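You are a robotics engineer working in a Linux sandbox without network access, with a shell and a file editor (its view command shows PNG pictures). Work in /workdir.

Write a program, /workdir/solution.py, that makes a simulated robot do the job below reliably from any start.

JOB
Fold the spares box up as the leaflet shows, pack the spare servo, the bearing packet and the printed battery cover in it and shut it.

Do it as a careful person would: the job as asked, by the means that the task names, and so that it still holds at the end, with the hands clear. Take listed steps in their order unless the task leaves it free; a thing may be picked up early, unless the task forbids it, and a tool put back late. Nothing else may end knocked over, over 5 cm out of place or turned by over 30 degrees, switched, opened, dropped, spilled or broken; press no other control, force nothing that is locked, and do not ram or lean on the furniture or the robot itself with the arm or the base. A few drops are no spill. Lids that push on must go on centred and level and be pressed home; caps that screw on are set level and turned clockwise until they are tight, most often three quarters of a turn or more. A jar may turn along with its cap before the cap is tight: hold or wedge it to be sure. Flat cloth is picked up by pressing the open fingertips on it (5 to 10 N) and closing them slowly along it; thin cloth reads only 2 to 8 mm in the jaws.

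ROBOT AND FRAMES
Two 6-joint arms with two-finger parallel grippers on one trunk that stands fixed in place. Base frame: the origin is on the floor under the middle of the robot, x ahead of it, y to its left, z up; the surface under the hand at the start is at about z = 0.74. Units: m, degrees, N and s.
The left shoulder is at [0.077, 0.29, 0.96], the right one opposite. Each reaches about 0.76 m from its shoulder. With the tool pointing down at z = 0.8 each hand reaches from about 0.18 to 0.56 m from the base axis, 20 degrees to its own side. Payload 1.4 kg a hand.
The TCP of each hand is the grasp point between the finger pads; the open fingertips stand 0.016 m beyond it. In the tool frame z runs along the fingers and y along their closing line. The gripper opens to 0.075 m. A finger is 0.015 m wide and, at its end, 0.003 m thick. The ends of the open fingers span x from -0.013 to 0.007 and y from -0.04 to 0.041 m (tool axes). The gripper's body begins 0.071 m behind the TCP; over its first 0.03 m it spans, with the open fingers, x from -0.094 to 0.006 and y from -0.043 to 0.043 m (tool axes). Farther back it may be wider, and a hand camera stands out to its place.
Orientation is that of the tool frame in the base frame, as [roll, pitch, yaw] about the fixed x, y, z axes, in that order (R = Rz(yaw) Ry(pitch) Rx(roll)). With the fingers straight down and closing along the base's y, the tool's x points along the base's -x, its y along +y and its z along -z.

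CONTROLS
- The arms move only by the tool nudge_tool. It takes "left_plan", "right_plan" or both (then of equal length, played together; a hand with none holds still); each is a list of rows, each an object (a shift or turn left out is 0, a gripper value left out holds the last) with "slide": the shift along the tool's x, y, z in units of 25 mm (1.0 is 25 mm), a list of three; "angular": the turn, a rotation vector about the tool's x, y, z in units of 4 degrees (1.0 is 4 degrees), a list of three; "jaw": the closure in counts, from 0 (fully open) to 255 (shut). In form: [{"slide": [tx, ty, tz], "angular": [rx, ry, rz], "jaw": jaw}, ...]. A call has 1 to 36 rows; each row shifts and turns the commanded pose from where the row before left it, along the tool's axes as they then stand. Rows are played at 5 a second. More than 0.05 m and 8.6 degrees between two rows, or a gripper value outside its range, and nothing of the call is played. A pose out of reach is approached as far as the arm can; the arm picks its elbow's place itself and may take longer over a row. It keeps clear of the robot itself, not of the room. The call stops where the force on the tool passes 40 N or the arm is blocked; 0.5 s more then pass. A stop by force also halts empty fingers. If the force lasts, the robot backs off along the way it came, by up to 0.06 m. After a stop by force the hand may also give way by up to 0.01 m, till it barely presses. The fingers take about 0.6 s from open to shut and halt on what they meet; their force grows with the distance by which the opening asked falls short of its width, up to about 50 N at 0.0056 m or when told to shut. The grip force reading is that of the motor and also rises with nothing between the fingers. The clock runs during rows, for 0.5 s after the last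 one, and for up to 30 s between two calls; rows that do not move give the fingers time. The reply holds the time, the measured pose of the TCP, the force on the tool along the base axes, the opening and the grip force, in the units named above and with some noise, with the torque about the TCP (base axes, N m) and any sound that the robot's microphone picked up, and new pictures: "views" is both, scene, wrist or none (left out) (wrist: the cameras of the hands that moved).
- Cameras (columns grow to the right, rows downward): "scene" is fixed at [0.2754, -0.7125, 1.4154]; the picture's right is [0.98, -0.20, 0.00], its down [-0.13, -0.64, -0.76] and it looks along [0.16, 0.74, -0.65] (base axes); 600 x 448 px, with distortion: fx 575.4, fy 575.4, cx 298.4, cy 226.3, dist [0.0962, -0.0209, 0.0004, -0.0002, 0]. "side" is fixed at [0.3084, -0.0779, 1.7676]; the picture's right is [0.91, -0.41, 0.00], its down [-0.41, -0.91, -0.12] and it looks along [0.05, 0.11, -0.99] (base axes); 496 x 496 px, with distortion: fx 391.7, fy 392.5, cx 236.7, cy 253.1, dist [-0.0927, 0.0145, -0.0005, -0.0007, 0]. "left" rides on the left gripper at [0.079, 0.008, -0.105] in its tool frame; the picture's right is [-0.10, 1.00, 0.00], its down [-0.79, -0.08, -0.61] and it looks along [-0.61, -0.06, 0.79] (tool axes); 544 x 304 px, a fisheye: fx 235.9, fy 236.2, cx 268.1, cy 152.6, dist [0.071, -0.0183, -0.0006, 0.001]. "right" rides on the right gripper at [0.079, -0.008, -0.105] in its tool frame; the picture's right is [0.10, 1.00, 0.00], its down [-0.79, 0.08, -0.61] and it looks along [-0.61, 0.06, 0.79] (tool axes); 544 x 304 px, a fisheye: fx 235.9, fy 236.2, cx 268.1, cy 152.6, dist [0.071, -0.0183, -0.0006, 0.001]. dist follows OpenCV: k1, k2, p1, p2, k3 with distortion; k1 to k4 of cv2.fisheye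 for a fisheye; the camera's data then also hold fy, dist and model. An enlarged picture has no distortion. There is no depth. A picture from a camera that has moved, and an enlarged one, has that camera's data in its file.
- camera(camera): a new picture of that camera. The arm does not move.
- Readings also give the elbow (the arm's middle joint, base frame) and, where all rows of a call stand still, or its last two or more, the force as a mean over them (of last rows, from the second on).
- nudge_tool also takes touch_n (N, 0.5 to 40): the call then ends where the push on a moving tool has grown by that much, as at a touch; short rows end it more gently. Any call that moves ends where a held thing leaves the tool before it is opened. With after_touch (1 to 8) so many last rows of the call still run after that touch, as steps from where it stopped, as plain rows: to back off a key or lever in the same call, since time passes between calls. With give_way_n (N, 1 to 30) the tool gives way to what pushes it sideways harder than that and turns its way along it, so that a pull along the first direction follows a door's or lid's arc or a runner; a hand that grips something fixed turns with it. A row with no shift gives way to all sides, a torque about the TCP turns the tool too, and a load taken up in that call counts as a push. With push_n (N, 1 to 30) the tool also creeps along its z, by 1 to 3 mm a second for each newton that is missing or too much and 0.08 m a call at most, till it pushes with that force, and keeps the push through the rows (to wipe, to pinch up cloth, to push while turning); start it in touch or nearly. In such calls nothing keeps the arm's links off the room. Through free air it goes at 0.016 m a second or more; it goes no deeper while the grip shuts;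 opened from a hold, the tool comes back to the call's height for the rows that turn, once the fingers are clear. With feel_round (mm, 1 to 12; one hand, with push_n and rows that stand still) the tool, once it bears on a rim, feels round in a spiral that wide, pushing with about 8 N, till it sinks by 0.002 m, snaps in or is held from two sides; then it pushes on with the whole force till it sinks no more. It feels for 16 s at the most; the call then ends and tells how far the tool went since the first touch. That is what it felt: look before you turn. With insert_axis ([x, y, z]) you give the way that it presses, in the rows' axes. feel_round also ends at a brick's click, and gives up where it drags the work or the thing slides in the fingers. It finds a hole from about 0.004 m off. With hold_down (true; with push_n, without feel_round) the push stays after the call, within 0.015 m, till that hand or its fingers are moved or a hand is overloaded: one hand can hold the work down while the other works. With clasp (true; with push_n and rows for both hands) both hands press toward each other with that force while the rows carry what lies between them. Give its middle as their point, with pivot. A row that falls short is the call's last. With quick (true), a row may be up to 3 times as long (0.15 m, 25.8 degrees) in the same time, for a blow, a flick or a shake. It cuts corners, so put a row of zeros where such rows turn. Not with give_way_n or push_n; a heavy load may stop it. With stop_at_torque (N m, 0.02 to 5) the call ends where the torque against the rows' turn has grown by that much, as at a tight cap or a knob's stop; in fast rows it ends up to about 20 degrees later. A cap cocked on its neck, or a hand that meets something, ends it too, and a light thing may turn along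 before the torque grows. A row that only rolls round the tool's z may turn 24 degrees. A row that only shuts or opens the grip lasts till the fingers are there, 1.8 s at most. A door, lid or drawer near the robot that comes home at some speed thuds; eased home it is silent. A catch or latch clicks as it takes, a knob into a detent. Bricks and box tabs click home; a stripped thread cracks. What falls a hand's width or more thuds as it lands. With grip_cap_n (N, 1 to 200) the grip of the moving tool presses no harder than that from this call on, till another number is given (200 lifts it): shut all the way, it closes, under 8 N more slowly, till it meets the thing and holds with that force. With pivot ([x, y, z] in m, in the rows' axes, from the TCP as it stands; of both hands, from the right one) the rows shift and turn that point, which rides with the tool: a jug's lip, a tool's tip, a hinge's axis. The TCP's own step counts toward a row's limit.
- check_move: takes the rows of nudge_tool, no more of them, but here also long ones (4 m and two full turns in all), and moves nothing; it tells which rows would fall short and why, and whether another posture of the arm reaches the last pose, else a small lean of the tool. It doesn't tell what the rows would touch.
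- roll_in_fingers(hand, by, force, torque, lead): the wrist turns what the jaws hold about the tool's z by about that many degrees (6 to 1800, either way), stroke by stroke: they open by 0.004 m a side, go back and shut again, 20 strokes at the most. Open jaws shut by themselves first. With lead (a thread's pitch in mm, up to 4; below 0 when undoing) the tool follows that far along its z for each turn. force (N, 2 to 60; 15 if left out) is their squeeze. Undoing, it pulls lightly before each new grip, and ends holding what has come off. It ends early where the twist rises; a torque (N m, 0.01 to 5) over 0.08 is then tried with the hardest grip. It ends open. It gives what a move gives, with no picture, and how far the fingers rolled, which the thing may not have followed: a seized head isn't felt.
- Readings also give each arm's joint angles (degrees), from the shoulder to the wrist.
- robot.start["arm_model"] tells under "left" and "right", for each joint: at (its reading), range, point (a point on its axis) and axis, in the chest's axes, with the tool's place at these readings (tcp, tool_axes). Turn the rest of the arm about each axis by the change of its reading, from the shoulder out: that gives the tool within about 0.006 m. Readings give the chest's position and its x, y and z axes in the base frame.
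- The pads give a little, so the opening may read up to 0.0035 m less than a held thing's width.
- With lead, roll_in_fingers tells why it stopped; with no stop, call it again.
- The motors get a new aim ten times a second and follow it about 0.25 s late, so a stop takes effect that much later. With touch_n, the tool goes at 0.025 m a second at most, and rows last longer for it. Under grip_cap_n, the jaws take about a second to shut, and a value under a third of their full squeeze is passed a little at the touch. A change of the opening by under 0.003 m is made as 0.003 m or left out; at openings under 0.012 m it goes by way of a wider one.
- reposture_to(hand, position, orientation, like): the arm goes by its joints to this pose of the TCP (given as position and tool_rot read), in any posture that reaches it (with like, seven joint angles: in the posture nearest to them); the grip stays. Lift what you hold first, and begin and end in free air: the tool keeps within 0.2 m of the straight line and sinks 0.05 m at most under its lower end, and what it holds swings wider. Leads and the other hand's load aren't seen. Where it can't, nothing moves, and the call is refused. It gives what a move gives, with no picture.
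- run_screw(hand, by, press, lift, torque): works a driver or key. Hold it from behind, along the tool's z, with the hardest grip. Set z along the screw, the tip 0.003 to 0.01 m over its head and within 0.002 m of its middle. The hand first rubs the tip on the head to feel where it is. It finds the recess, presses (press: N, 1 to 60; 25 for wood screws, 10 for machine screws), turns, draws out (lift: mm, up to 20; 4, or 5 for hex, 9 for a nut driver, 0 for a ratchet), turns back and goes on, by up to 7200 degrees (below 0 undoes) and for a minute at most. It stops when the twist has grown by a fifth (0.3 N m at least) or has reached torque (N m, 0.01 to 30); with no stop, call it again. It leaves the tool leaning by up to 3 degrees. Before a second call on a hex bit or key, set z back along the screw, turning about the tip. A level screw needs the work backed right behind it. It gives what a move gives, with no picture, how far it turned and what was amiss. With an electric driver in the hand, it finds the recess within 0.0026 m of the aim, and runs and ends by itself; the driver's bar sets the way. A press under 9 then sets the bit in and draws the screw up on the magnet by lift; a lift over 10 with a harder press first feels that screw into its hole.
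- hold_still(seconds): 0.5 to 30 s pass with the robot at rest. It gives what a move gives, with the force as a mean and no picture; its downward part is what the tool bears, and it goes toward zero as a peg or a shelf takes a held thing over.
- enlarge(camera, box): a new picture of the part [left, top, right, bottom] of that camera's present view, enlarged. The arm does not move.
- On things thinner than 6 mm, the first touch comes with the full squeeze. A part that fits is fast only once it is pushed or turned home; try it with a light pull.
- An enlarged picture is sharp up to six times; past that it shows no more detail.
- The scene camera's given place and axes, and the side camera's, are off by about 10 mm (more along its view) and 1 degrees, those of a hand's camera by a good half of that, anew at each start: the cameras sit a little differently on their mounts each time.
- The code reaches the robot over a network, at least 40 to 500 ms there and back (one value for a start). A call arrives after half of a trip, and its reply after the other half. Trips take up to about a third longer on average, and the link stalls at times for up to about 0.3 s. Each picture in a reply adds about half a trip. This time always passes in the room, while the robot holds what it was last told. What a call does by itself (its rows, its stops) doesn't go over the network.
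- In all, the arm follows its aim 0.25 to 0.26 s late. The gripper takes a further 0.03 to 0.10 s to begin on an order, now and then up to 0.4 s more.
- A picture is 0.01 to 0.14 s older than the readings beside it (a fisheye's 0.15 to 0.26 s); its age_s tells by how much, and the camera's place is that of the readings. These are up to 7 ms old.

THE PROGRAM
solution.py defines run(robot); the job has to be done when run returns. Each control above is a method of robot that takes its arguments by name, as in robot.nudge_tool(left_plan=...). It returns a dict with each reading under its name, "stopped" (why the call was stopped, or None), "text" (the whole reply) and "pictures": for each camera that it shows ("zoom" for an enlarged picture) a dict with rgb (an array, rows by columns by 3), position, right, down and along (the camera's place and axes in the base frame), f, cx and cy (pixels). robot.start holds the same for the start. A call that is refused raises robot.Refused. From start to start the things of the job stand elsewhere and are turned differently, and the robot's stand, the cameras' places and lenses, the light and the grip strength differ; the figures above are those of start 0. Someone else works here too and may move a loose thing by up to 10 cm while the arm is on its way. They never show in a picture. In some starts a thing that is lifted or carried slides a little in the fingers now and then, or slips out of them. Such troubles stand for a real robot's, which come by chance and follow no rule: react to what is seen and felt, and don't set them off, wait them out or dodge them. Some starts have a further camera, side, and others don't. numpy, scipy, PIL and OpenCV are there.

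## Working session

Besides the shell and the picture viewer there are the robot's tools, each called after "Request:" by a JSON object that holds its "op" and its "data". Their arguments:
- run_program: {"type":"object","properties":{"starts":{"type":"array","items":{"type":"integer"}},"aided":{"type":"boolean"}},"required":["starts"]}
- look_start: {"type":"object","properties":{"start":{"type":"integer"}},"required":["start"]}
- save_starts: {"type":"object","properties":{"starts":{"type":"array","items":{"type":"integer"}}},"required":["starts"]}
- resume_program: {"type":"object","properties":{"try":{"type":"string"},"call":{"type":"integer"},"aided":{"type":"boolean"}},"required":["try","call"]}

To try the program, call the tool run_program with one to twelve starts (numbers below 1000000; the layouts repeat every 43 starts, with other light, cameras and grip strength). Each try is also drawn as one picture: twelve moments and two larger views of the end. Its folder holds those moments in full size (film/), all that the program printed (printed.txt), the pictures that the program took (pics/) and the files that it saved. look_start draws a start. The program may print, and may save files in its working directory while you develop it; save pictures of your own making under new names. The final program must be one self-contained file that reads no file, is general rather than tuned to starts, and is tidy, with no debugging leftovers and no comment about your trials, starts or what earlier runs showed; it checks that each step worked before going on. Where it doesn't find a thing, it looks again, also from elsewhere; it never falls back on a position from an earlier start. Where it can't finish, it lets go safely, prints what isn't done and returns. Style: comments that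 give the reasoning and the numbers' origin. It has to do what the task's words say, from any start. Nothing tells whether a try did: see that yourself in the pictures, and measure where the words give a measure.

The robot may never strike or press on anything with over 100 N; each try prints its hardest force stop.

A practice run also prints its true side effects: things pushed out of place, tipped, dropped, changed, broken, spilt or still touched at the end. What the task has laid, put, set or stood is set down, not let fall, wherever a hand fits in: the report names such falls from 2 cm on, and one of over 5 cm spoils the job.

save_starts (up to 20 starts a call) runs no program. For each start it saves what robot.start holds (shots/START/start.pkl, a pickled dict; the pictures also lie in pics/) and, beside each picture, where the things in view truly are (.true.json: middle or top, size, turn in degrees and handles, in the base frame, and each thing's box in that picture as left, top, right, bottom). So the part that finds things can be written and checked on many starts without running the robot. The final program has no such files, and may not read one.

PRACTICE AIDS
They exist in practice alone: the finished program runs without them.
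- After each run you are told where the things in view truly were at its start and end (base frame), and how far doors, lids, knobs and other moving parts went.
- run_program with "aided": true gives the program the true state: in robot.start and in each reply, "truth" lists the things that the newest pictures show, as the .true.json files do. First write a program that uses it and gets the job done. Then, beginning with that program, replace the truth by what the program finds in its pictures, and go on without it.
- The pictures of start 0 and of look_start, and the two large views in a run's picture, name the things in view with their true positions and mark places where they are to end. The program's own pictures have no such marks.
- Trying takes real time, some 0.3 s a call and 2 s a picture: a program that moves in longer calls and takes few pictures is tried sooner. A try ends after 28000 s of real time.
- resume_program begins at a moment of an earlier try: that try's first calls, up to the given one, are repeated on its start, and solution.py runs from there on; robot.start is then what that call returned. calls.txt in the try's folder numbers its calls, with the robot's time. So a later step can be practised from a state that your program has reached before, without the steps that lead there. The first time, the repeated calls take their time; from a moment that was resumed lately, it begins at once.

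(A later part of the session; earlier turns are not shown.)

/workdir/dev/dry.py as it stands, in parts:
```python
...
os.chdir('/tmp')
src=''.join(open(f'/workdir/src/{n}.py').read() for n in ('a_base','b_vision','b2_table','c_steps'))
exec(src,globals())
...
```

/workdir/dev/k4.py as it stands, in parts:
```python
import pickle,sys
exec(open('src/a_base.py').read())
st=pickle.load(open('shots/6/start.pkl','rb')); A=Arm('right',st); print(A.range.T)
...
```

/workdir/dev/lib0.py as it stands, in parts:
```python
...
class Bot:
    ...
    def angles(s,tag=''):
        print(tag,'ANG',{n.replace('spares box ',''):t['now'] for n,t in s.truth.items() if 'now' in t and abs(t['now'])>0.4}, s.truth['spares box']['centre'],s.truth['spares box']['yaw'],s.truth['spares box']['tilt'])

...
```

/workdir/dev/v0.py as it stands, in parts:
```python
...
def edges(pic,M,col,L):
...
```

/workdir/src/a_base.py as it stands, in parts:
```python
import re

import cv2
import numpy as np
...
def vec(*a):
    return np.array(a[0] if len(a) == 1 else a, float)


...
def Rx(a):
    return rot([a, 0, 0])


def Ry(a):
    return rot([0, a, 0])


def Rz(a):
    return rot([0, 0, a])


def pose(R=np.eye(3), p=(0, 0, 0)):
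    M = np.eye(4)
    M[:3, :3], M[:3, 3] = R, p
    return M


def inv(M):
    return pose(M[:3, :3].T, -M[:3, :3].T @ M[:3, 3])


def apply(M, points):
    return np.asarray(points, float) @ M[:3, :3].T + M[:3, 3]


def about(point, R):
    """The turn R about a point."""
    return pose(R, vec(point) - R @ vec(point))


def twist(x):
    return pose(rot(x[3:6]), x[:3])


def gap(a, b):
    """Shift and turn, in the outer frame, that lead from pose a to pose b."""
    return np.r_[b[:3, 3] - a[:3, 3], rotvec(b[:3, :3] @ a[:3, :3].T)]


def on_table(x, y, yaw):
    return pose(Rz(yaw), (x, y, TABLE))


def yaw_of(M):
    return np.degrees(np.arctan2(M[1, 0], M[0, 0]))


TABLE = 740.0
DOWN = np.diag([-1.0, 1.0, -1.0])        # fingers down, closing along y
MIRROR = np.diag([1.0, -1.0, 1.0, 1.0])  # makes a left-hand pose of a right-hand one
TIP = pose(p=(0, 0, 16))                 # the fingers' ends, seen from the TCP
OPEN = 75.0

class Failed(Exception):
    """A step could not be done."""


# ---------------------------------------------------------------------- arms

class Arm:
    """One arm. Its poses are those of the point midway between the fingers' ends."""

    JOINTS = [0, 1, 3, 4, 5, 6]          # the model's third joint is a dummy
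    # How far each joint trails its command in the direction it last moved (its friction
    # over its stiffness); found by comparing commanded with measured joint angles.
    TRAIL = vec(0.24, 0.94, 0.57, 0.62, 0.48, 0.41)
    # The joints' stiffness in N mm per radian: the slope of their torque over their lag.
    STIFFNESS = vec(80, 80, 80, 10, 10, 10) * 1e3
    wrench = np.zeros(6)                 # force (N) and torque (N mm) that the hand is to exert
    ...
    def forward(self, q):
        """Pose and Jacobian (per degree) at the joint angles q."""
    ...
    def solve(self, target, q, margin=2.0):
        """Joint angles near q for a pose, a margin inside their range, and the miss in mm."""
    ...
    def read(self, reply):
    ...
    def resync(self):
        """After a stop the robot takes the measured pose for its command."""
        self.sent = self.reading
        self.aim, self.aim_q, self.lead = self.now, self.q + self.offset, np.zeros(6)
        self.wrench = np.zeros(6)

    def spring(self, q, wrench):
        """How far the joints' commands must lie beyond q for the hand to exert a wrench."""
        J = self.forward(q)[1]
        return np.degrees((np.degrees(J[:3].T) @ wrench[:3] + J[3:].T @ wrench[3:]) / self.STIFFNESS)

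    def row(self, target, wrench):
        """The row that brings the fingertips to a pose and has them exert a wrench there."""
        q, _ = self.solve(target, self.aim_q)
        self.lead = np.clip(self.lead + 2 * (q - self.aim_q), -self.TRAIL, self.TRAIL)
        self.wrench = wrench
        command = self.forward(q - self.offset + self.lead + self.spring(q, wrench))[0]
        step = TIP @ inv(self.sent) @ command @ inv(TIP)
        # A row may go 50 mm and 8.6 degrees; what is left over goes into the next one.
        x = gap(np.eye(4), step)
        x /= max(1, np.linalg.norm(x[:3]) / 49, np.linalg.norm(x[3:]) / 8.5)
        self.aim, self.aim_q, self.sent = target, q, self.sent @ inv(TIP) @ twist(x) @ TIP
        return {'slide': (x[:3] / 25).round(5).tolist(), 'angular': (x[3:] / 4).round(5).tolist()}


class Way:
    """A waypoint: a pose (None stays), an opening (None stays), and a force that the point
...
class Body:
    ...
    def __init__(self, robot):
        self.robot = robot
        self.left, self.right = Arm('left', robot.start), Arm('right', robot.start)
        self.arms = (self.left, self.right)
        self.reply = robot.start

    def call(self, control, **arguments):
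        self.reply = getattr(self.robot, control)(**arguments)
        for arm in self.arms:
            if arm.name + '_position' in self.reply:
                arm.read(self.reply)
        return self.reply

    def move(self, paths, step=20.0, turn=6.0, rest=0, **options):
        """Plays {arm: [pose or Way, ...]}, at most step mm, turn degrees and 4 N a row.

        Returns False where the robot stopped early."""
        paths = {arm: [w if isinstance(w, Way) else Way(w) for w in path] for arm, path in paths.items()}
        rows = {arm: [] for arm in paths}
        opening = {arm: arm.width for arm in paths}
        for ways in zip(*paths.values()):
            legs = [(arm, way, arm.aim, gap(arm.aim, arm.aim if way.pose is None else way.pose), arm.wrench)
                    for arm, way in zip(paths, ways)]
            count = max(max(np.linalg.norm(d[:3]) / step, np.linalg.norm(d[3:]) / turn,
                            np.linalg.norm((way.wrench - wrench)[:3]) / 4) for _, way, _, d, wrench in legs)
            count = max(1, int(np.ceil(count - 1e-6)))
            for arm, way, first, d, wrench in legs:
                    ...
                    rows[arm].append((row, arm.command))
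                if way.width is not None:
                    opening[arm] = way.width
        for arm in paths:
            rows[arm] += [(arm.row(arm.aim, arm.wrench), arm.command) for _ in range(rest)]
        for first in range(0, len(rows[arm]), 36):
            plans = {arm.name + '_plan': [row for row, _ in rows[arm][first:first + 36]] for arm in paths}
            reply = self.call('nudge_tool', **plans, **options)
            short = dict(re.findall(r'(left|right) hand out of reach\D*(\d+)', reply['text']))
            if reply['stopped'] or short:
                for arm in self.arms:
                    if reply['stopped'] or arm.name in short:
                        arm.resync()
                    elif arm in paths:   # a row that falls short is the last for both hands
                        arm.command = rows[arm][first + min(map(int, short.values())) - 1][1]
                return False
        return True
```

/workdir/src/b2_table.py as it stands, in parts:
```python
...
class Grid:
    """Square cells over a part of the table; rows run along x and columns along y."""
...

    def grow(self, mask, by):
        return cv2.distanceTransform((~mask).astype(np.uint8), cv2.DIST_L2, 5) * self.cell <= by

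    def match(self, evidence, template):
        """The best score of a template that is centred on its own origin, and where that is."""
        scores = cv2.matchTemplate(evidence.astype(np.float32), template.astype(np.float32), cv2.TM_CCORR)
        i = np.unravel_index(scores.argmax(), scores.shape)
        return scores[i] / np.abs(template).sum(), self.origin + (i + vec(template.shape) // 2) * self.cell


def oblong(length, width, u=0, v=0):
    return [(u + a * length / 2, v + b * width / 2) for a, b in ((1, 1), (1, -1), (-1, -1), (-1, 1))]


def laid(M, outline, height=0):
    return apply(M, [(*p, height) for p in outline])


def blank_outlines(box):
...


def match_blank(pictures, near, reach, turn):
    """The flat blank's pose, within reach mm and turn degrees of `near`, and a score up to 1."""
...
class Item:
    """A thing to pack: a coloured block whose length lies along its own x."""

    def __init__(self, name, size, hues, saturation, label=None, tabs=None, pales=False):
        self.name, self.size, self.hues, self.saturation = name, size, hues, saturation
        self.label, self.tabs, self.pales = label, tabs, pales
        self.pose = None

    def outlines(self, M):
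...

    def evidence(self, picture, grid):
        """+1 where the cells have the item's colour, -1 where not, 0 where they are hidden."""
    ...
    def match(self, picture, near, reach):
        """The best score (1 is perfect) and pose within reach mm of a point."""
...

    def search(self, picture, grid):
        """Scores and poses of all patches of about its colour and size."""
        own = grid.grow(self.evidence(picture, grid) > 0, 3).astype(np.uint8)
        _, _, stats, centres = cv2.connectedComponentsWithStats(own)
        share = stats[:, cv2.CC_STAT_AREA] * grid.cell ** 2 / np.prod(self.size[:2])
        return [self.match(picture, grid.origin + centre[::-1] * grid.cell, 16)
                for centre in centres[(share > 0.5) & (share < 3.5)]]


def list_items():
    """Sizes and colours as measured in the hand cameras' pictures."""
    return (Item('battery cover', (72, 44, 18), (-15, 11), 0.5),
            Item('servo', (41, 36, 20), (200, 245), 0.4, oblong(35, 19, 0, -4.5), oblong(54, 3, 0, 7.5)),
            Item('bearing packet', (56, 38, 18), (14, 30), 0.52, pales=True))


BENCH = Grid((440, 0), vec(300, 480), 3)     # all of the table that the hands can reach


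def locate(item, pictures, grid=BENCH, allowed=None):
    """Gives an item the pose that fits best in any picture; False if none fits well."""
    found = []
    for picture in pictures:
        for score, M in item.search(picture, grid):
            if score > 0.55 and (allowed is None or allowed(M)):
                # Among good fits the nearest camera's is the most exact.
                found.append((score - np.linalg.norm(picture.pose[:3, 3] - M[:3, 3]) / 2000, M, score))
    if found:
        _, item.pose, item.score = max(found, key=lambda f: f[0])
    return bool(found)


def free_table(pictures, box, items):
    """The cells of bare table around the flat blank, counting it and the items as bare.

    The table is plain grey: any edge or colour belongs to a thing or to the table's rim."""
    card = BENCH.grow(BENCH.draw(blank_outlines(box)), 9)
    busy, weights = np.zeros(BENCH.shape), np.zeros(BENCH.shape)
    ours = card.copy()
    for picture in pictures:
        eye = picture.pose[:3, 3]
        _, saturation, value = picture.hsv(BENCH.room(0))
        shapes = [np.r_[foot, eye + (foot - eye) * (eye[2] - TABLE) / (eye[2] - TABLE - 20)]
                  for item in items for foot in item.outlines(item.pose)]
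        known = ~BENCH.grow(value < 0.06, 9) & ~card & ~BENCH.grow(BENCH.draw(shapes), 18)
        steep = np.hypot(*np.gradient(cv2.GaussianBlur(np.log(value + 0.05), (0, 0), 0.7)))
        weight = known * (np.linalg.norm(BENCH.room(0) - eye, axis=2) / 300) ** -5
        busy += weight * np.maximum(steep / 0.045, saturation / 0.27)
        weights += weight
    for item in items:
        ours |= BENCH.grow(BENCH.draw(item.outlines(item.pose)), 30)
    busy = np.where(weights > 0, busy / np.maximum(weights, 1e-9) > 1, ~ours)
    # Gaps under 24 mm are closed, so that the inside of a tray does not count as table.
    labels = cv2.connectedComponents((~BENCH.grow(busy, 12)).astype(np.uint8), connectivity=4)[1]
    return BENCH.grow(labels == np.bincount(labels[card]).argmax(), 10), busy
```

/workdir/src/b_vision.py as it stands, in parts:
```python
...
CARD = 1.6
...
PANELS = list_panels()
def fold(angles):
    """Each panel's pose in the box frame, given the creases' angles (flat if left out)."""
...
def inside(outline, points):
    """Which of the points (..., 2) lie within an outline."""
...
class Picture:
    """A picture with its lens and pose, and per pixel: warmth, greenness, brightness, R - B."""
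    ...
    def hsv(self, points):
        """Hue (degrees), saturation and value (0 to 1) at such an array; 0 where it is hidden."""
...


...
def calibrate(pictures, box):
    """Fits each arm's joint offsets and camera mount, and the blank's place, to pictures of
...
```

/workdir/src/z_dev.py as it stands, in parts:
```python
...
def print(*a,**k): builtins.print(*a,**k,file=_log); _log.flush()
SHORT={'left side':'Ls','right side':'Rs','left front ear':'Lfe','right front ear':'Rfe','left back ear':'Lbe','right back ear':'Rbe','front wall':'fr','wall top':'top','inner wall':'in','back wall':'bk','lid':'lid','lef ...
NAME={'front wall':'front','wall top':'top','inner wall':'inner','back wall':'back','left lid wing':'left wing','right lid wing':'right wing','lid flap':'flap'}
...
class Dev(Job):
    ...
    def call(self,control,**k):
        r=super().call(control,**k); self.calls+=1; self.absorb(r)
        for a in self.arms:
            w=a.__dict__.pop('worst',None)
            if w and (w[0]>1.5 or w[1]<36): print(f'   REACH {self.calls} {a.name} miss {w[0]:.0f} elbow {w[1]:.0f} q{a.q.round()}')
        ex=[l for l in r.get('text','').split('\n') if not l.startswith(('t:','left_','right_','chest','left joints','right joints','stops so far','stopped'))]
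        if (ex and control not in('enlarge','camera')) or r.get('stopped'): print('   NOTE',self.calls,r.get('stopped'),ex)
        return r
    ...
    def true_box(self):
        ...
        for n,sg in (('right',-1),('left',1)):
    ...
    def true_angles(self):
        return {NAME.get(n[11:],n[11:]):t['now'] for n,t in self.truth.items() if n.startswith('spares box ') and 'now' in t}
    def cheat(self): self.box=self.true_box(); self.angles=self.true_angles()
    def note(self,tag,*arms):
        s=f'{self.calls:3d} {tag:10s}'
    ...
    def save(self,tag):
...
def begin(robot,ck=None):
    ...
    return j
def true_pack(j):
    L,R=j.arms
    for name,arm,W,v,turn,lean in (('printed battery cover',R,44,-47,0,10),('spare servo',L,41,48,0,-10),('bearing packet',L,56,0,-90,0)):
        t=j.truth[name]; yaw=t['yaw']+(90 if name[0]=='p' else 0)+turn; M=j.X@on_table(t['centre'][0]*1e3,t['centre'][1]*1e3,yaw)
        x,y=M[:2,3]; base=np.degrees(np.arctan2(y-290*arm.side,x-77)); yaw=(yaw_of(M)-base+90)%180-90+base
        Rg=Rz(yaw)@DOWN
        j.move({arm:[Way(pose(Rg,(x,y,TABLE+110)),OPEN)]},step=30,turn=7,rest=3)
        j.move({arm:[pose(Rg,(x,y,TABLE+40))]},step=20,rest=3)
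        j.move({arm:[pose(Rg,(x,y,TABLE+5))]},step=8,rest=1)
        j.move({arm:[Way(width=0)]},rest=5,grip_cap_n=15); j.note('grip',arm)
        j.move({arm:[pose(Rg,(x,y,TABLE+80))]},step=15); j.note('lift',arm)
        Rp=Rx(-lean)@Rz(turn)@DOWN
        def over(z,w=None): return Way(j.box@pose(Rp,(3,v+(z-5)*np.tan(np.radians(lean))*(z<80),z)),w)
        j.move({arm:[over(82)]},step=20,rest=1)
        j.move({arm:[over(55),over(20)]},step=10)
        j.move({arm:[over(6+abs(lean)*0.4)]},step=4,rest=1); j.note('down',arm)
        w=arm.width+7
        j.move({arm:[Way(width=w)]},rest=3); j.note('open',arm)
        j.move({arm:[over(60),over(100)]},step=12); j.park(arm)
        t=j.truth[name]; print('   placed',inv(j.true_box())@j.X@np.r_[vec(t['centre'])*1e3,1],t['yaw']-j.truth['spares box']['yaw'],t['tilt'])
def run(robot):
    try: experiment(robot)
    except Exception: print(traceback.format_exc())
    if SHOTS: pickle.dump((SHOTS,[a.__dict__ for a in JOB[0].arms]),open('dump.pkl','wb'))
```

```bash
cd /workdir && python3 - <<'E'
p='src/a_base.py'; s=open(p).read()
s=s.replace('''class Failed(Exception):
    """A step could not be done."""
''','''class Failed(Exception):
    """A part of the job could not be done."""


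class Stopped(Exception):
    """A move ended early: on a force, at the end of its reach, or as its load slipped out."""
''')
s=s.replace('''        command = self.forward(q - self.offset + self.lead + self.spring(q, wrench))[0]
        step = TIP @ inv(self.sent) @ command @ inv(TIP)
        # A row may go 50 mm and 8.6 degrees; what is left over goes into the next one.
        x = gap(np.eye(4), step)
        x /= max(1, np.linalg.norm(x[:3]) / 49, np.linalg.norm(x[3:]) / 8.5)
        self.aim, self.aim_q, self.sent = target, q, self.sent @ inv(TIP) @ twist(x) @ TIP
        return {'slide': (x[:3] / 25).round(5).tolist(), 'angular': (x[3:] / 4).round(5).tolist()}
''','''        x = tool_step(self.sent, self.forward(q - self.offset + self.lead + self.spring(q, wrench))[0])
        # A row may go 50 mm and 8.6 degrees; what is left over goes into the next one.
        x /= max(1, np.linalg.norm(x[:3]) / 49, np.linalg.norm(x[3:]) / 8.5)
        self.aim, self.aim_q, self.sent = target, q, self.sent @ inv(TIP) @ twist(x) @ TIP
        return as_row(x)

    def facing(self, point):
        """The direction in which the arm points when it reaches for a point."""
        return np.degrees(np.arctan2(*(point[:2] - self.points[0, :2])[::-1]))

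    def spans(self, target):
        """Whether a pose is within the joints' ranges, the elbow bent enough to be exact."""
        q, miss = self.solve(target, self.aim_q)
        return miss < 1 and q[2] > 33
''')
s=s.replace('''class Arm:
''','''def tool_step(a, b):
    """The TCP's shift and turn, in its own axes, between two poses of the fingertips."""
    return gap(np.eye(4), TIP @ inv(a) @ b @ inv(TIP))


def as_row(x):
    return {'slide': (x[:3] / 25).round(5).tolist(), 'angular': (x[3:] / 4).round(5).tolist()}


class Arm:
''')
s=s.replace('''        self.reply = robot.start

    def call(self, control, **arguments):
        self.reply = getattr(self.robot, control)(**arguments)
''','''        self.reply = robot.start
        self.clicks = 0

    def call(self, control, **arguments):
        self.reply = getattr(self.robot, control)(**arguments)
        self.clicks += self.reply['text'].count('click')
''')
s=s.replace('''    def move(self, paths,''','''    def reaches(self, arm, target):
        """Whether a hand can come down to a pose without meeting the robot itself."""
        if not arm.spans(target):
            return False
        end = arm.forward(arm.solve(target, arm.aim_q)[0] - arm.offset)[0]
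        above = pose(p=(0, 0, 60)) @ end
        rows = [as_row(tool_step(a, b)) for a, b in ((arm.sent, above), (above, end))]
        return 'fall short' not in self.call('check_move', **{arm.name + '_plan': rows})['text']

    def move(self, paths,''')
s=s.replace('''a row.

        Returns False where the robot stopped early."""''','''a row."""''')
s=s.replace('''                return False
        return True
''','''                raise Stopped(reply['stopped'] or 'out of reach')
''')
open(p,'w').write(s)

p='src/b2_table.py'; s=open(p).read()
s=s.replace('''    def grow(self, mask, by):
        return cv2.distanceTransform((~mask).astype(np.uint8), cv2.DIST_L2, 5) * self.cell <= by
''','''    def meets(self, mask, outlines):
        return (self.draw(outlines) & mask).any()

    def grow(self, mask, by):
        return cv2.distanceTransform((~mask).astype(np.uint8), cv2.DIST_L2, 5) <= by / self.cell
''')
a=s.index("def free_table"); 
s=s[:a]+'''def free_table(pictures, box, items):
    """The cells of bare table around the flat blank, counting it and the items as bare.

    The table is plain grey: any edge or colour belongs to a thing or to the table's rim."""
    card = BENCH.grow(BENCH.draw(blank_outlines(box)), 9)
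    feet = [foot for item in items for foot in item.outlines(item.pose)]
    busy, weights = np.zeros(BENCH.shape), np.zeros(BENCH.shape)
    for picture in pictures:
        eye = picture.pose[:3, 3]
        _, saturation, value = picture.hsv(BENCH.room(0))
        shapes = [np.r_[foot, eye + (foot - eye) * (eye[2] - TABLE) / (eye[2] - TABLE - 20)] for foot in feet]
        known = ~BENCH.grow(value < 0.06, 9) & ~card & ~BENCH.grow(BENCH.draw(shapes), 18)
        steep = np.hypot(*np.gradient(cv2.GaussianBlur(np.log(value + 0.05), (0, 0), 0.7)))
        weight = known * (np.linalg.norm(BENCH.room(0) - eye, axis=2) / 300) ** -5
        busy += weight * np.maximum(steep / 0.045, saturation / 0.27)
        weights += weight
    busy = busy > weights
    # Specks under 300 mm2 are shadows' edges.
    _, labels, stats, _ = cv2.connectedComponentsWithStats(busy.astype(np.uint8))
    busy &= stats[labels, cv2.CC_STAT_AREA] * BENCH.cell ** 2 > 300
    # Gaps under 24 mm are closed, so that the inside of a tray does not count as table.
    labels = cv2.connectedComponents((~BENCH.grow(busy, 12)).astype(np.uint8), connectivity=4)[1]
    return BENCH.grow(labels == np.bincount(labels[card]).argmax(), 10)
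'''
s=s.replace('''    def __init__(self, name, size, hues, saturation, label=None, tabs=None, pales=False):
        self.name, self.size, self.hues, self.saturation = name, size, hues, saturation
        self.label, self.tabs, self.pales = label, tabs, pales
        self.pose = None
''','''    def __init__(self, name, size, hues, saturation, turn, slot, label=None, tabs=None, pales=False):
        self.name, self.size, self.hues, self.saturation = name, size, hues, saturation
        self.label, self.tabs, self.pales = label, tabs, pales
        self.turn, self.slot = turn, slot
        self.width = size[0] if turn else size[1]
        self.pose = None
''')
a=s.index("def list_items"); b=s.index("BENCH = ")
s=s[:a]+'''def list_items():
    """Sizes and colours as measured in the hand cameras' pictures. The three lie side by side in
    the box, at v = slot; the middle one is held by its ends (turn 90), where fingers have room."""
    return [Item('battery cover', (72, 44, 18), (-15, 11), 0.5, 0, -47),
            Item('servo', (41, 36, 20), (200, 245), 0.4, 0, 48, oblong(35, 19, 0, -4.5), oblong(54, 3, 0, 7.5)),
            Item('bearing packet', (56, 38, 18), (14, 30), 0.52, 90, 0, pales=True)]


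'''+s[b:]
a=s.index("def locate"); b=s.index("def free_table")
s=s[:a]+'''def locate(item, pictures, allowed, least=0.55):
    """Gives an item the pose within the allowed cells that fits best; False if none fits well."""
    found = [(score - np.linalg.norm(picture.pose[:3, 3] - M[:3, 3]) / 2000, score, M)
             for picture in pictures for score, M in item.search(picture, allowed) if score > least]
    if found:                            # among good fits the nearest camera's is the most exact
        _, item.score, item.pose = max(found, key=lambda f: f[0])
    return bool(found)


'''+s[b:]
s=s.replace('''    def search(self, picture, grid):
        """Scores and poses of all patches of about its colour and size."""
        own = grid.grow(self.evidence(picture, grid) > 0, 3).astype(np.uint8)
        _, _, stats, centres = cv2.connectedComponentsWithStats(own)
        share = stats[:, cv2.CC_STAT_AREA] * grid.cell ** 2 / np.prod(self.size[:2])
        return [self.match(picture, grid.origin + centre[::-1] * grid.cell, 16)
                for centre in centres[(share > 0.5) & (share < 3.5)]]
''','''    def search(self, picture, allowed):
        """Scores and poses of all patches of about its colour and size."""
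        own = BENCH.grow((self.evidence(picture, BENCH) > 0) & allowed, 3).astype(np.uint8)
        _, _, stats, centres = cv2.connectedComponentsWithStats(own)
        share = stats[:, cv2.CC_STAT_AREA] * BENCH.cell ** 2 / np.prod(self.size[:2])
        return [self.match(picture, BENCH.origin + centre[::-1] * BENCH.cell, 16)
                for centre in centres[(share > 0.5) & (share < 3.5)]]
''')
s=s.replace("BENCH = Grid((440, 0), vec(300, 480), 3)     # all of the table that the hands can reach","BENCH = Grid((460, 0), vec(320, 480), 3)     # all of the table that the hands can reach")
open(p,'w').write(s)
E
cat > src/c_steps.py <<'E'


# ------------------------------------------------------------ hands and eyes
# Hand poses are written for the right hand and mirrored for the left.

def tips(u, v, z, R=DOWN, finger=0.0):
    """The hand's pose that puts the point `finger` mm along the closing line at (u, v, z)."""
    return pose(R, vec(u, v, z) - R[:, 1] * finger)


def mirrored(arm, M):
    return MIRROR @ M @ MIRROR if arm.side > 0 else M


def raised(M, by):
    return pose(p=(0, 0, by)) @ M


def cos(a):
    return np.cos(np.radians(a))


def sin(a):
    return np.sin(np.radians(a))


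def rest_of(most):
    """The angle to which a crease springs back from `most`; measured from 65 to 172 degrees."""
    return 0.545 * (most - 7.5)


PARK = tips(290, -270, 900, Rx(10) @ DOWN)
ASTRIDE = Ry(10) @ DOWN                          # on a side wall, clear of the back ears
FORWARD = Ry(-42) @ Rx(28) @ Rz(90) @ DOWN       # at the box's front, clear of the robot's stand


class Worker(Body):
    """The robot with what it knows: the box's pose, its creases' angles and the items."""

    def __init__(self, robot):
        super().__init__(robot)
        self.box, self.angles = on_table(400, 0, 0), dict.fromkeys(PANELS, 0.0)
        self.items = list_items()

    def other(self, arm):
        return self.left if arm is self.right else self.right

    def at(self, arm, *place, **options):
        """A pose given in the box's frame."""
        return self.box @ mirrored(arm, tips(*place, **options))

    def way(self, arm, place, R=DOWN, width=None, finger=0.0, force=(0, 0, 0)):
        """A waypoint given in the box's frame."""
        force = self.box[:3, :3] @ (vec(force) * (1, -arm.side, 1))
        return Way(self.at(arm, *place, R, finger), width, force, -finger * arm.side)

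    def tip(self, arm, finger=0.0):
        """Where a point of the closing line is, in the box's frame as the right hand has it."""
        return apply(mirrored(arm, inv(self.box) @ arm.now), (0, finger, 0))

    def travel(self, paths, **options):
        self.move(paths, step=30, turn=7, **options)

    def park(self, *arms):
        self.travel({arm: [Way(mirrored(arm, PARK), OPEN)] for arm in arms or self.arms})

    def back_off(self):
        """Lets go of the card and draws each hand out along its fingers, then up and aside."""
        self.move({arm: [Way(arm.now, max(arm.width, 30))] for arm in self.arms}, rest=3)
        for arm in self.arms:
            for lift in (False, True):
                short = max(TABLE + 130 - arm.aim[2, 3], 0)
                with suppress(Stopped):
                    self.move({arm: [raised(arm.aim, short) if lift else
                                     arm.aim @ pose(p=(0, 0, -min(short, 45)))]}, step=12)
        for arm in sorted(self.arms, key=lambda arm: -arm.aim[1, 3] * arm.side):
            self.park(arm)

    def view_from(self, places):
        """Takes the hands to {arm: pose} and returns their cameras' pictures from there."""
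        self.travel({arm: [Way(M, OPEN)] for arm, M in places.items()}, rest=3, views='wrist')
        shown = self.reply.get('pictures', {})
        return [Picture(shown.get(arm.name) or self.call('camera', camera=arm.name)['pictures'][arm.name], arm)
                for arm in places]

    def survey(self, ahead=0):
        """Pictures of the table from above; what the fingers hide in one, the next one shows."""
        return [picture for M in (tips(250 + ahead, -140, 960), tips(390, -200 + ahead, 930), PARK)
                for picture in self.view_from({arm: mirrored(arm, M) for arm in self.arms})]

    def learn_arms(self):
        """Finds the blank and uses its outline to learn where hands and cameras truly are."""
        pictures = []
        for ahead in (0, 50):
            pictures += self.survey(ahead)
            self.box, score = match_blank(pictures[-6:], self.box, 200, 60)
            self.note(f'blank {score:.2f}')
            if score < 0.35:
                continue
            for arm in self.arms:
                for M in (tips(300, -80, 950), tips(360, -120, 815, Rx(-18) @ DOWN),
                          tips(360, -30, 820, Rx(45) @ DOWN), tips(460, -90, 820, Ry(-15) @ DOWN),
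                          tips(340, -40, 825, Rz(90) @ DOWN), tips(340, -60, 830, Rx(35) @ Rz(90) @ DOWN)):
                    pictures += self.view_from({arm: mirrored(arm, M)})
                self.park(arm)
            self.box, share = calibrate(pictures[-18:], self.box)
            for arm in self.arms:
                arm.resync()
            self.note(f'cal {share:.2f}')
            if share > 0.6:
                return
        raise Failed('the flat blank was not found')

    def over_box(self, u, apart=105, height=300):
        """Pictures of the box about its point u. The cameras see it 17 degrees off the fingers'
        direction, in the half of the picture that the fingers leave free."""
        x, y, _ = apply(self.box, (u, 0, 0))
        tilt = np.clip((x - 380) / 8, 0, 30)
        R = Ry(-tilt) @ DOWN
        behind = height * sin(tilt + 17) / cos(tilt + 17)
        return self.view_from({arm: pose(R, vec(max(x - behind, 190), y + apart * arm.side, TABLE + height)
                                         - R @ (79, 0, -121)) for arm in self.arms})

    def look(self, *names, u=0):
        """Measures the box's pose and the named creases, and notes where the items lie."""
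        pictures = self.over_box(u)
        self.park()
        self.measure(pictures, names)
        self.mark_card(pictures)
        for item in self.items:
            locate(item, pictures, self.table, 0.75)

    def mark_card(self, pictures):
        for picture in pictures:
            picture.panels = {name: self.box @ M for name, M in fold(self.angles).items()}
        return pictures


# ------------------------------------------------------------------- folding

class Folder(Worker):
    """The moves on the card. All creases spring back, so each is bent well past its angle."""

    def hold(self, arm, u=0, v=-40, lean=0, width=56):
        """Presses the card down with two fingertips, the hand leaning out of the other's way."""
        R = Ry(-lean) @ Rx(30) @ Rz(90) @ DOWN
        self.travel({arm: [self.way(arm, p, R, width) for p in ((u, v - 30, 110), (u, v, 50), (u, v, 12))]})
        self.move({arm: [self.way(arm, (u, v, 1), R)]}, step=3)
        self.move({arm: [self.way(arm, (u, v, 0), R, force=(0, 0, -22))]})
        self.note('hold', arm)

    def unhold(self, arm):
        """The working hand leaves first, then the holding one."""
        self.park(self.other(arm))
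        self.move({arm: [raised(arm.aim, 2), raised(arm.aim, 50), pose(p=(0, 30 * arm.side, 110)) @ arm.aim]}, step=15)
        self.park(arm)

    def drag(self, goal):
        """Slides the blank under two fingertips: they grip it better than the table does."""
        arm = self.right if self.box[1, 3] + goal[1, 3] < 0 else self.left
        u = self.drag_point()
        self.travel({arm: [self.at(arm, u, -10, 90), self.at(arm, u, -10, 12)]})
        self.move({arm: [self.at(arm, u, -10, -7)]}, step=4)
        self.note('pressed', arm)
        held = inv(arm.now) @ self.box
        for _ in range(3):               # the soft arm falls short, so the rest is made up
            self.move({arm: [goal @ inv(self.box) @ arm.aim]}, step=8, turn=3, rest=1)
            M = arm.now @ held
            self.box = on_table(*M[:2, 3], yaw_of(M))
        self.note('dragged', arm)
        self.move({arm: [self.at(arm, u, -10, z) for z in (-5, 15)]}, step=8)
        self.travel({arm: [self.at(arm, u, -10, 110)]})

    def drag_point(self):
        """The u at which a hand that points down reaches the blank and has table beneath."""
        return np.clip(390 - self.box[0, 3], -100, 40)

    def fold_up(self, arm, name, u, hinge, depth, length, most, lean, extra):
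        """Folds a panel, `length` long and from v = -hinge to depth mm farther out, up and over.

        A crease yields at about 1 N mm for each mm of its length; that sets the push."""

        def finger(angle, radius, tilt, along=0.0, across=0.0, down=0.0, width=OPEN):
            c, s = cos(angle), sin(angle)
            R = Rx(tilt) @ Ry(-lean * np.clip(angle / 90 - 0.5, 0, 1)) @ DOWN
            return self.way(arm, (u, -hinge - radius * c, radius * s), R, width, -width / 2,
                            (0, along * c + across * s, across * c - along * s - down))

        def lifted():
            """One stroke that pushes against the flat panel's edge and takes it up by friction.
            A stroke that slips still leaves the edge higher, and a later one holds."""
            self.move({arm: [finger(14, depth + 9, 9)]})
            self.move({arm: [finger(0, depth + 5, 9), finger(0, depth + 5, 9, down=4)]}, step=3)
            self.move({arm: [finger(0, depth, 9, along=8, down=4)]}, step=2, rest=1)
            self.move({arm: [finger(a, depth, 9 + 0.6 * a, along=7, across=length / depth * min(a / 13, 1))
                             for a in (5, 12, 19, 26, 33)]}, turn=8)
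            _, v, z = self.tip(arm, -OPEN / 2)
            self.note(f'r {depth - np.hypot(v + hinge, z):.0f}', arm)
            if np.hypot(v + hinge, z) > depth - 10:
                return True
            self.move({arm: [finger(40, depth + 20, 15)]})
            return False

        self.travel({arm: [finger(40, depth + 45, 9)]})
        if self.angles[name] > 12:
            below = np.clip(self.angles[name] - 25, 3, 40)
            self.move({arm: [finger(below, depth + 14, 15), finger(below, depth - 8, 25), finger(45, depth - 8, 25)]}, step=8)
        elif not any(lifted() for _ in range(6)):
            self.travel({arm: [finger(60, depth + 45, 25)]})
            return
        radius = depth - 10
        self.move({arm: [finger(a, radius, np.interp(a, (130, 170), (25, 15)), width=20,
                                across=1.1 * length / radius + extra * np.clip((a - 130) / 25, 0, 1))
                         for a in np.linspace(55, most, 12)]}, step=7, rest=3)
        self.note('most', arm)
        self.move({arm: [finger(a, radius + 2, 25, width=20) for a in np.linspace(most - 20, 65, 5)]
                   + [finger(60, depth + 45, 25)]}, step=14)
        self.note('folded', arm)

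    def fold_side(self, arm):
        """The last degrees take 7 N more: the ears then meet the base and are bent outward."""
        self.hold(self.other(arm))
        self.fold_up(arm, arm.name + ' side', 0, 86, 54, 120, 168, 0, 7)
        self.unhold(self.other(arm))

    def fold_wing(self, arm):
        self.hold(self.other(arm), 170, lean=5)
        self.fold_up(arm, arm.name + ' wing', 182, 82.4, 47.1, 106, 176, 12, 3)
        self.unhold(self.other(arm))

    def on_wall(self, arm, side, u, z, width=None, R=ASTRIDE, ear=(0, 0), press=0):
        """A waypoint with the jaws astride a side wall that stands at `side` degrees, or astride
        its ear = (end, angle)."""
        M = about((0, -86, CARD / 2), Rx(90 - side)) @ about((59.7 * ear[0], -86, 0), Rz(ear[0] * ear[1])) \
            @ tips(u, -86, z, R)
        return Way(self.box @ mirrored(arm, M), width, (0, 0, -press))

    def turn_ear(self, arm, end, first, start, most, R=DOWN, out=45):
        """Takes an ear that stands at `first` degrees by its faces, the jaws set for `start`
        degrees, and turns it to `most`. Merely pushing it would lean the side wall in."""
        side, rest = self.angles[arm.name + ' side'], rest_of(most)

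        def jaws(side, angle, z, width, askew=0):
            return self.on_wall(arm, side, end * (59.7 + out), z, width, Rz(end * askew) @ R, (end, angle))

        self.travel({arm: [self.way(arm, (70 * end, -90, 110)), jaws(side, first, 100, 44, start - first),
                           jaws(side, first, 70, 44, start - first)]})
        self.move({arm: [jaws(side, first, 24, 44, start - first)]}, step=12)
        self.move({arm: [jaws(side, start, 24, 0)]}, step=3, rest=4, grip_cap_n=200)
        self.move({arm: [jaws(83, a, 24, 0) for a in np.linspace(start, most, int((most - start) / 6) + 1)]}, turn=7, rest=2)
        self.note('turned', arm)
        self.move({arm: [jaws(80, a, 24, 0) for a in np.linspace(most, rest, int((most - rest) / 7) + 1)]}, turn=8)
        self.move({arm: [jaws(side, rest, z, 24) for z in (24, 24, 85)]}, step=18)
        self.note('ear', arm)

    def fold_back_ear(self, arm):
        """The wrist can turn this ear only to 120 degrees; it is then pinched against its wall."""
        wall = -86 - 54 * cos(self.angles[arm.name + ' side'])

        def jaws(u, width, z=26, outer=wall - 7, push=0):
            return self.way(arm, (u, outer, z), DOWN, width, -width / 2, (-push, 0, 0))

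        self.hold(self.other(arm), -88, width=30)
        ear = self.angles[arm.name + ' back ear']
        if ear < 50:
            self.turn_ear(arm, 1, ear, ear, 120, out=30)
        self.move({arm: [jaws(105, 42, 95), jaws(105, 42)]}, step=18, turn=8)
        self.move({arm: [jaws(80, 42), jaws(55, 44, push=2.5), jaws(22, 44, push=2)]}, step=6)
        self.move({arm: [jaws(20, 24, outer=-92), jaws(18, 0, outer=-89)]}, step=6, rest=4, grip_cap_n=25)
        self.note('pinched', arm)
        self.move({arm: [jaws(22, 42), jaws(55, 46), jaws(74, 46), jaws(74, 46, 95)]}, step=12)
        self.unhold(self.other(arm))

    def fold_front_ear(self, arm):
        """Two grips, the second with the hand turned round, fit the wrist's range."""
        self.hold(self.other(arm), 112, width=30)
        ear = self.angles[arm.name + ' front ear']
        if ear < 15:
            self.turn_ear(arm, -1, ear, ear, 60)
            ear = rest_of(60) - 3
        self.turn_ear(arm, -1, ear, max(ear, 55), 167, Rz(180) @ DOWN, 42)
        self.travel({arm: [self.way(arm, (-50, -110, 120), Rz(45) @ DOWN)]})
        self.unhold(self.other(arm))

    def grip_walls(self, *arms, u=0, z=24, R=ASTRIDE, upright=92, press=0):
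        """Takes side walls from above and stands them upright."""

        def jaws(width, *heights):
            return {arm: [self.on_wall(arm, self.angles[arm.name + ' side'], u, h, width, R) for h in heights]
                    for arm in arms}

        self.travel(jaws(40, 105, 68))
        self.move(jaws(40, z), step=12)
        self.move(jaws(0, z), rest=4, grip_cap_n=200)
        self.move({arm: [self.on_wall(arm, upright, u, z, 0, R, press=press)] for arm in arms})
        self.note('wall', *arms)

    def let_go(self, *arms, u=0, z=24, R=ASTRIDE, upright=89):
        self.move({arm: [self.on_wall(arm, upright, u, h, width, R) for h, width in ((z, 0), (z, 36), (z, 36), (z + 75, 36))]
                   for arm in arms})

    def carry(self, goal):
        """Slides the box to a new place by a side wall."""
        arm = max(self.arms, key=lambda arm: min(self.angles[arm.name + ' side'], 75))
        self.grip_walls(arm, upright=90)
        self.move({arm: [goal @ inv(self.box) @ arm.aim]}, step=8, turn=3, rest=1)
        self.box = goal
        self.let_go(arm)

    def tip_over(self, arms, end, most, shift):
        """Tips the box, held by its side walls, onto its front or back wall (end -1 or 1) and
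        back. That bends the wall's crease. The box is slid `shift` mm to keep the hands in reach."""
        held = {arm: inv(self.box) @ arm.aim for arm in arms}

        def tipped(arm, angle):
            M = self.box @ pose(p=(shift * (1 - cos(angle)) / (1 - cos(most)), 0, 0)) \
                @ about((62 * end, 0, CARD / 2), Ry(angle * end))
            return Way(M @ held[arm], force=(0, 0, -angle / 23 / len(arms)))

        self.move({arm: [tipped(arm, a) for a in np.linspace(0, most, 19)] for arm in arms}, rest=2)
        self.note('tipped', *arms)
        self.move({arm: [tipped(arm, a) for a in np.linspace(most, 0, 16)] for arm in arms}, rest=1)

    def crease_front(self):
        self.grip_walls(*self.arms, upright=88)
        self.tip_over(self.arms, -1, 75, 89)
        self.let_go(*self.arms, upright=88)

    def crease_back(self):
        grip = dict(u=20, z=30, R=Ry(-54) @ DOWN, upright=90)
        self.grip_walls(self.left, **grip)
        self.tip_over([self.left], 1, 88, 240 - self.box[0, 3])
        self.let_go(self.left, **grip)

    def roll_front(self, arm, v=-45):
        """One hand raises the front wall and rolls the inner wall over it till the tabs lock."""

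        def far_tip(u, z, width, lean=0, tilt=20, push=(0, 0)):
            return self.way(arm, (u, v, z), Ry(-lean) @ Rx(tilt) @ Rz(90) @ DOWN, width, -width / 2, (push[0], 0, push[1]))

        def rolled(angle, radius):
            """The far finger leads the inner wall round; the near one backs the front wall."""
            s, c = sin(angle), cos(angle)
            u = -62 + 5 * sin(angle / 2) + radius * s - 2.3 * c
            z = 54.8 + 5 * cos(angle / 2) + radius * c + 2.3 * s
            push = min(40 + 4 * angle, 160) / radius
            width = u + 64 + 14 * np.clip((135 - angle) / 25, 0, 1)
            return far_tip(u, z, max(width, 0), np.interp(angle, (0, 120), (12, 0)), push=(push * max(c, 0), -push * s))

        self.grip_walls(self.other(arm), press=12)
        self.move({arm: [far_tip(-168, 110, 0, 10, 10), far_tip(-168, 54, 0, 10, 10)]}, turn=7)
        self.move({arm: [far_tip(-141, 62, 0, 12, 15), far_tip(-111, 88, 0, 12, push=(1, 0)),
                         far_tip(-88, 100, 0, 12, push=(1.5, 0)), rolled(0, 44)]}, step=7)
        self.note('raised', arm)
        for first in range(0, 150, 30):
            self.move({arm: [rolled(a, np.interp(a, (60, 150), (44, 38))) for a in first + vec(10, 20, 30)]}, step=4)
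            self.note(f'roll {first + 30}', arm)
        self.move({arm: [far_tip(-49, 19, 16)]}, step=3, grip_cap_n=200)
        # A hard pinch brings the tabs over their slots; a lighter one, drawn down, seats them.
        before = self.clicks
        for _ in range(2):
            self.move({arm: [far_tip(-60, 19, 0)]}, step=2, rest=3, grip_cap_n=200)
            self.note('shut', arm)
            self.move({arm: [far_tip(-60, 19, 0)]}, rest=3, grip_cap_n=16)
            for z, push in ((17, 12), (13, 20), (9, 22)):
                self.move({arm: [far_tip(-59.5, z, 0, push=(0, -push))]}, step=2, rest=1)
                self.note(f'down {z}', arm)
            self.move({arm: [far_tip(-59.5, 12, 0)]})
            if self.clicks >= before + 2:
                break
            self.move({arm: [far_tip(-55, 12, 14), far_tip(-55, 26, 14)]}, step=4)
        self.move({arm: [Way(width=30)]}, rest=2)
        self.move({arm: [raised(arm.aim, 80)]})
        self.park(arm)
        self.let_go(self.other(arm))

    def crease_flap(self, arm):
        """One hand tips the box, the other gets a finger under the flap and bends it to 89
        degrees. It then rests at 45 and keeps the spring that later holds the lid shut."""
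        holder = self.other(arm)

        def spatula(place, force=(0, 0, 0)):
            return self.way(arm, place, Rz(-25) @ Rx(65) @ DOWN, OPEN, -OPEN / 2, force)

        def behind(angle, push=0.0):
            c, s = cos(angle), sin(angle)
            radius, off = np.interp(angle, (20, 90), (36, 30)), np.interp(angle, (20, 45, 90), (11, 18, 16))
            return spatula((232.5 + radius * c + off * s, -50, radius * s - off * c), (-push * s, 0.3 * push, push * (c + 0.5)))

        self.grip_walls(holder)
        upright = holder.aim
        self.move({holder: [self.box @ about((-62, 0, 0), Ry(-7)) @ inv(self.box) @ upright]}, turn=3)
        self.travel({arm: [spatula((230, -130, 90)), spatula((252, -100, 12))]})
        self.move({arm: [spatula((272, -50, 5))]}, step=8, rest=1)
        self.note('under', arm)
        self.move({holder: [upright]}, turn=3)
        self.let_go(holder, upright=90)
        self.hold(holder, 160, -30, lean=5, width=30)
        for angle in (40, 55, 65, 72, 79):
            self.move({arm: [behind(angle, 2)]}, step=5, rest=2)
        self.note('flap most', arm)
        self.move({arm: [behind(45), spatula((262, -105, 25)), spatula((240, -130, 90))]}, step=14)
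        self.unhold(holder)

    def on_lid(self, arm, rise, press=0):
        """Shut fingers on the lid's outer face, the lid `rise` degrees above shut."""
        c, s = cos(rise), sin(rise)
        off, radius = 2.5 + 4.5 * s, np.interp(rise, (45, 80), (86, 100))
        R = Rz(np.interp(rise, (60, 90), (15, 5))) @ Rx(np.interp(rise, (0, 40), (40, 60))) @ DOWN
        return self.way(arm, (62 - radius * c + off * s, -58, 54.8 + radius * s + off * c), R,
                        force=(-np.interp(rise, (30, 50), (0, 1)), 0, -press - np.interp(rise, (0, 60, 90), (2, 1.5, 0))))

    def swing_lid(self, arm):
        """One hand backs the front wall, or the box would slide, while the other brings the back
        wall up and the lid over, till the wings are inside."""
        holder, lid = self.other(arm), self.angles['lid']

        def brace(u, z, v=58):
            return self.way(holder, (u, v, z), FORWARD, 0)

        def under(back, v=-58):
            radius, angle = np.interp(back, (17, 90), (106, 96)), back + lid
            return self.way(arm, (62 + 54 * cos(back) + radius * cos(angle), v, 54 * sin(back) + radius * sin(angle)),
                            Rz(np.interp(angle, (45, 90), (-20, 5))) @ Rx(60) @ DOWN, 0)

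        self.travel({holder: [brace(-70, 120, -60), brace(-74, 75), brace(-74, 46)]})
        self.move({holder: [brace(-66, 46)]}, step=3, rest=1)
        self.note('held', holder)
        first = max(self.angles['back'] - 14, 5)
        self.travel({arm: [under(max(first, 40), -150)]})
        self.move({arm: [under(first, -115)]}, step=12, turn=7)
        self.move({arm: [under(a) for a in np.linspace(first, 75, 8)]}, step=8)
        self.note('chain', arm, holder)
        self.move({arm: [self.on_lid(arm, a) for a in np.linspace(max(87 - lid, 38), 38, 8)]}, step=6)
        self.note('over', arm, holder)
        self.move({holder: [brace(-76, 46), brace(-78, 50, -105), brace(-85, 125, -110)]})
        self.move({arm: [self.on_lid(arm, 34)]}, step=6)
        self.note('down', arm)

    def tuck_flap(self, arm, v=25):
        """One hand takes the corner of lid and flap between its open fingers and bends the flap
        in behind the front wall, against the other hand as a post. That one then shuts the lid.
        The lid springs open unless one of them bears on it all the time."""
        backer, rest = self.other(arm), self.angles['flap']

        def along(a):
            return vec(-cos(a), 0, sin(a))

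        def on_flap(rise, bend, off=0.0, width=36):
            push = -2.2 * np.clip((bend - rest) / (90 - rest), 0, 1) * along(rise - bend + 90)
            place = vec(63, v, 54.8) + 116.5 * along(rise) + 33 * along(rise - bend) + (4 + off) * along(rise - bend + 90)
            return self.way(arm, place, FORWARD, width, width / 2, push)

        def post(u, z=44, push=0):
            return self.way(backer, (u, -v, z), Rz(15) @ Rx(45) @ DOWN, 0, force=(-push, 0, 0))

        self.move({arm: [self.way(arm, (-75, -40, 155), FORWARD, 36), on_flap(31, rest, 15)]}, turn=7)
        self.move({arm: [on_flap(31, rest)]}, step=4, rest=1)
        self.tell('touch', arm)
        self.move({backer: [self.on_lid(backer, a, -2) for a in (38, 48)], arm: [on_flap(31, rest + 10)] * 2}, step=5)
        self.move({backer: [post(70, 125), post(92, 80), post(86)]}, turn=7)
        self.move({backer: [post(73)]}, step=3, rest=1)
        self.tell('backed', arm)
        # The flap's end clears the wall from 101 degrees on; past 120 it would lose its spring.
        for rise, bend, width in ((31, 75, 36), (31, 92, 36), (30, 103, 36), (27, 106, 34), (23, 101, 28)):
            self.move({arm: [on_flap(rise, bend, width=width)], backer: [post(73, push=1)]}, step=3, rest=1)
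            self.tell(f'{rise} {bend}', arm)
        self.move({backer: [post(82), post(80, 80), self.on_lid(backer, 36, -2)]}, step=15)
        self.move({backer: [self.on_lid(backer, 17)]}, step=4, rest=1)
        self.tell('on lid', arm)
        self.move({arm: [arm.aim @ pose(p=(0, 0, -25)), self.way(arm, (-85, -30, 130), FORWARD)]}, step=10)
        self.tell('released', arm)
        self.move({backer: [self.on_lid(backer, rise, press) for rise, press in ((10, 0), (4, 1), (2, 1))]}, step=3, rest=2)
        self.tell('pressed', arm)
        self.move({backer: [self.on_lid(backer, rise, -2) for rise in (3, 10, 30)]}, step=5)
        self.travel({backer: [raised(backer.aim, 40)]})
        self.park()
E
cat > src/d_job.py <<'E'


# --------------------------------------------------------------------- items

class Packer(Worker):
    """Finds, shifts and packs the items."""

    def arm_for(self, M):
        return self.left if M[1, 3] > self.line else self.right

    def room_for(self, item):
        """The cells that neither the furniture nor another item takes."""
        others = [outline for other in self.items if other is not item for outline in other.outlines(other.pose)]
        return self.table & ~BENCH.grow(BENCH.draw(others), 4)

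    def grip_on(self, arm, item, M):
        """The hand's pose on an item that lies at M, turned so that the wrist is least rolled."""
        facing = arm.facing(M[:3, 3])
        yaw = (yaw_of(M) + item.turn - facing + 90) % 180 - 90 + facing
        return pose(Rz(yaw) @ DOWN, (*M[:2, 3], TABLE + 5))

    def fingers_fit(self, arm, item, M, room):
        """Whether the fingers, 22 mm wider than the item, have room at the height of its top."""
        grip = self.grip_on(arm, item, M)
        reach = min(item.width + 22, OPEN) / 2
        return not BENCH.meets(~room, [laid(grip, oblong(28, 7, -7, s * (reach + 3))) for s in (1, -1)])

    def pointing(self, arm, points, back=0):
        """Poses, as upright as the arm allows, whose fingers point at the points from `back` mm."""
        for tilt in (0, 15, -15, 28, -28, 38, 48):
            R = Rz(arm.facing(points[0])) @ Ry(-tilt) @ DOWN
            poses = [pose(R, point - R[:, 2] * back) for point in points]
            if all(self.reaches(arm, M) for M in poses):
                return poses
        raise Stopped('out of reach')

    def find(self, item):
        """Looks at an item from close by, and all over the table where it is not seen there."""
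        for ahead in (0, 50, None):
            arm = self.arm_for(item.pose)
            self.park(self.other(arm))
            pictures = self.view_from({arm: self.pointing(arm, [item.pose[:3, 3]], 125)[0]})
            near = np.linalg.norm(BENCH.points - item.pose[:2, 3], axis=2) < 150
            if locate(item, self.mark_card(pictures), near, 0.5):
                self.told(item)
                return arm
            if ahead is not None:
                locate(item, self.mark_card(self.survey(ahead)), BENCH.grow(self.table, 30))
        raise Failed(f'the {item.name} was not found')

    def spot(self, arm, item, yaw, allowed):
        """The nearest pose within the allowed cells that an item can be brought to in a straight
        line and taken up from again; None if there is none."""
        room = self.room_for(item)
        barred = BENCH.grow(~(room & allowed), 6)
        passable = BENCH.grow(self.table, 12)
        places = BENCH.points[::3, ::3][~barred[::3, ::3]]
        places = places[places[:, 0] > 240]          # nearer in, a turned hand meets the robot's stand
        for place in places[np.argsort(np.linalg.norm(places - item.pose[:2, 3], axis=1))]:
            M = on_table(*place, yaw)
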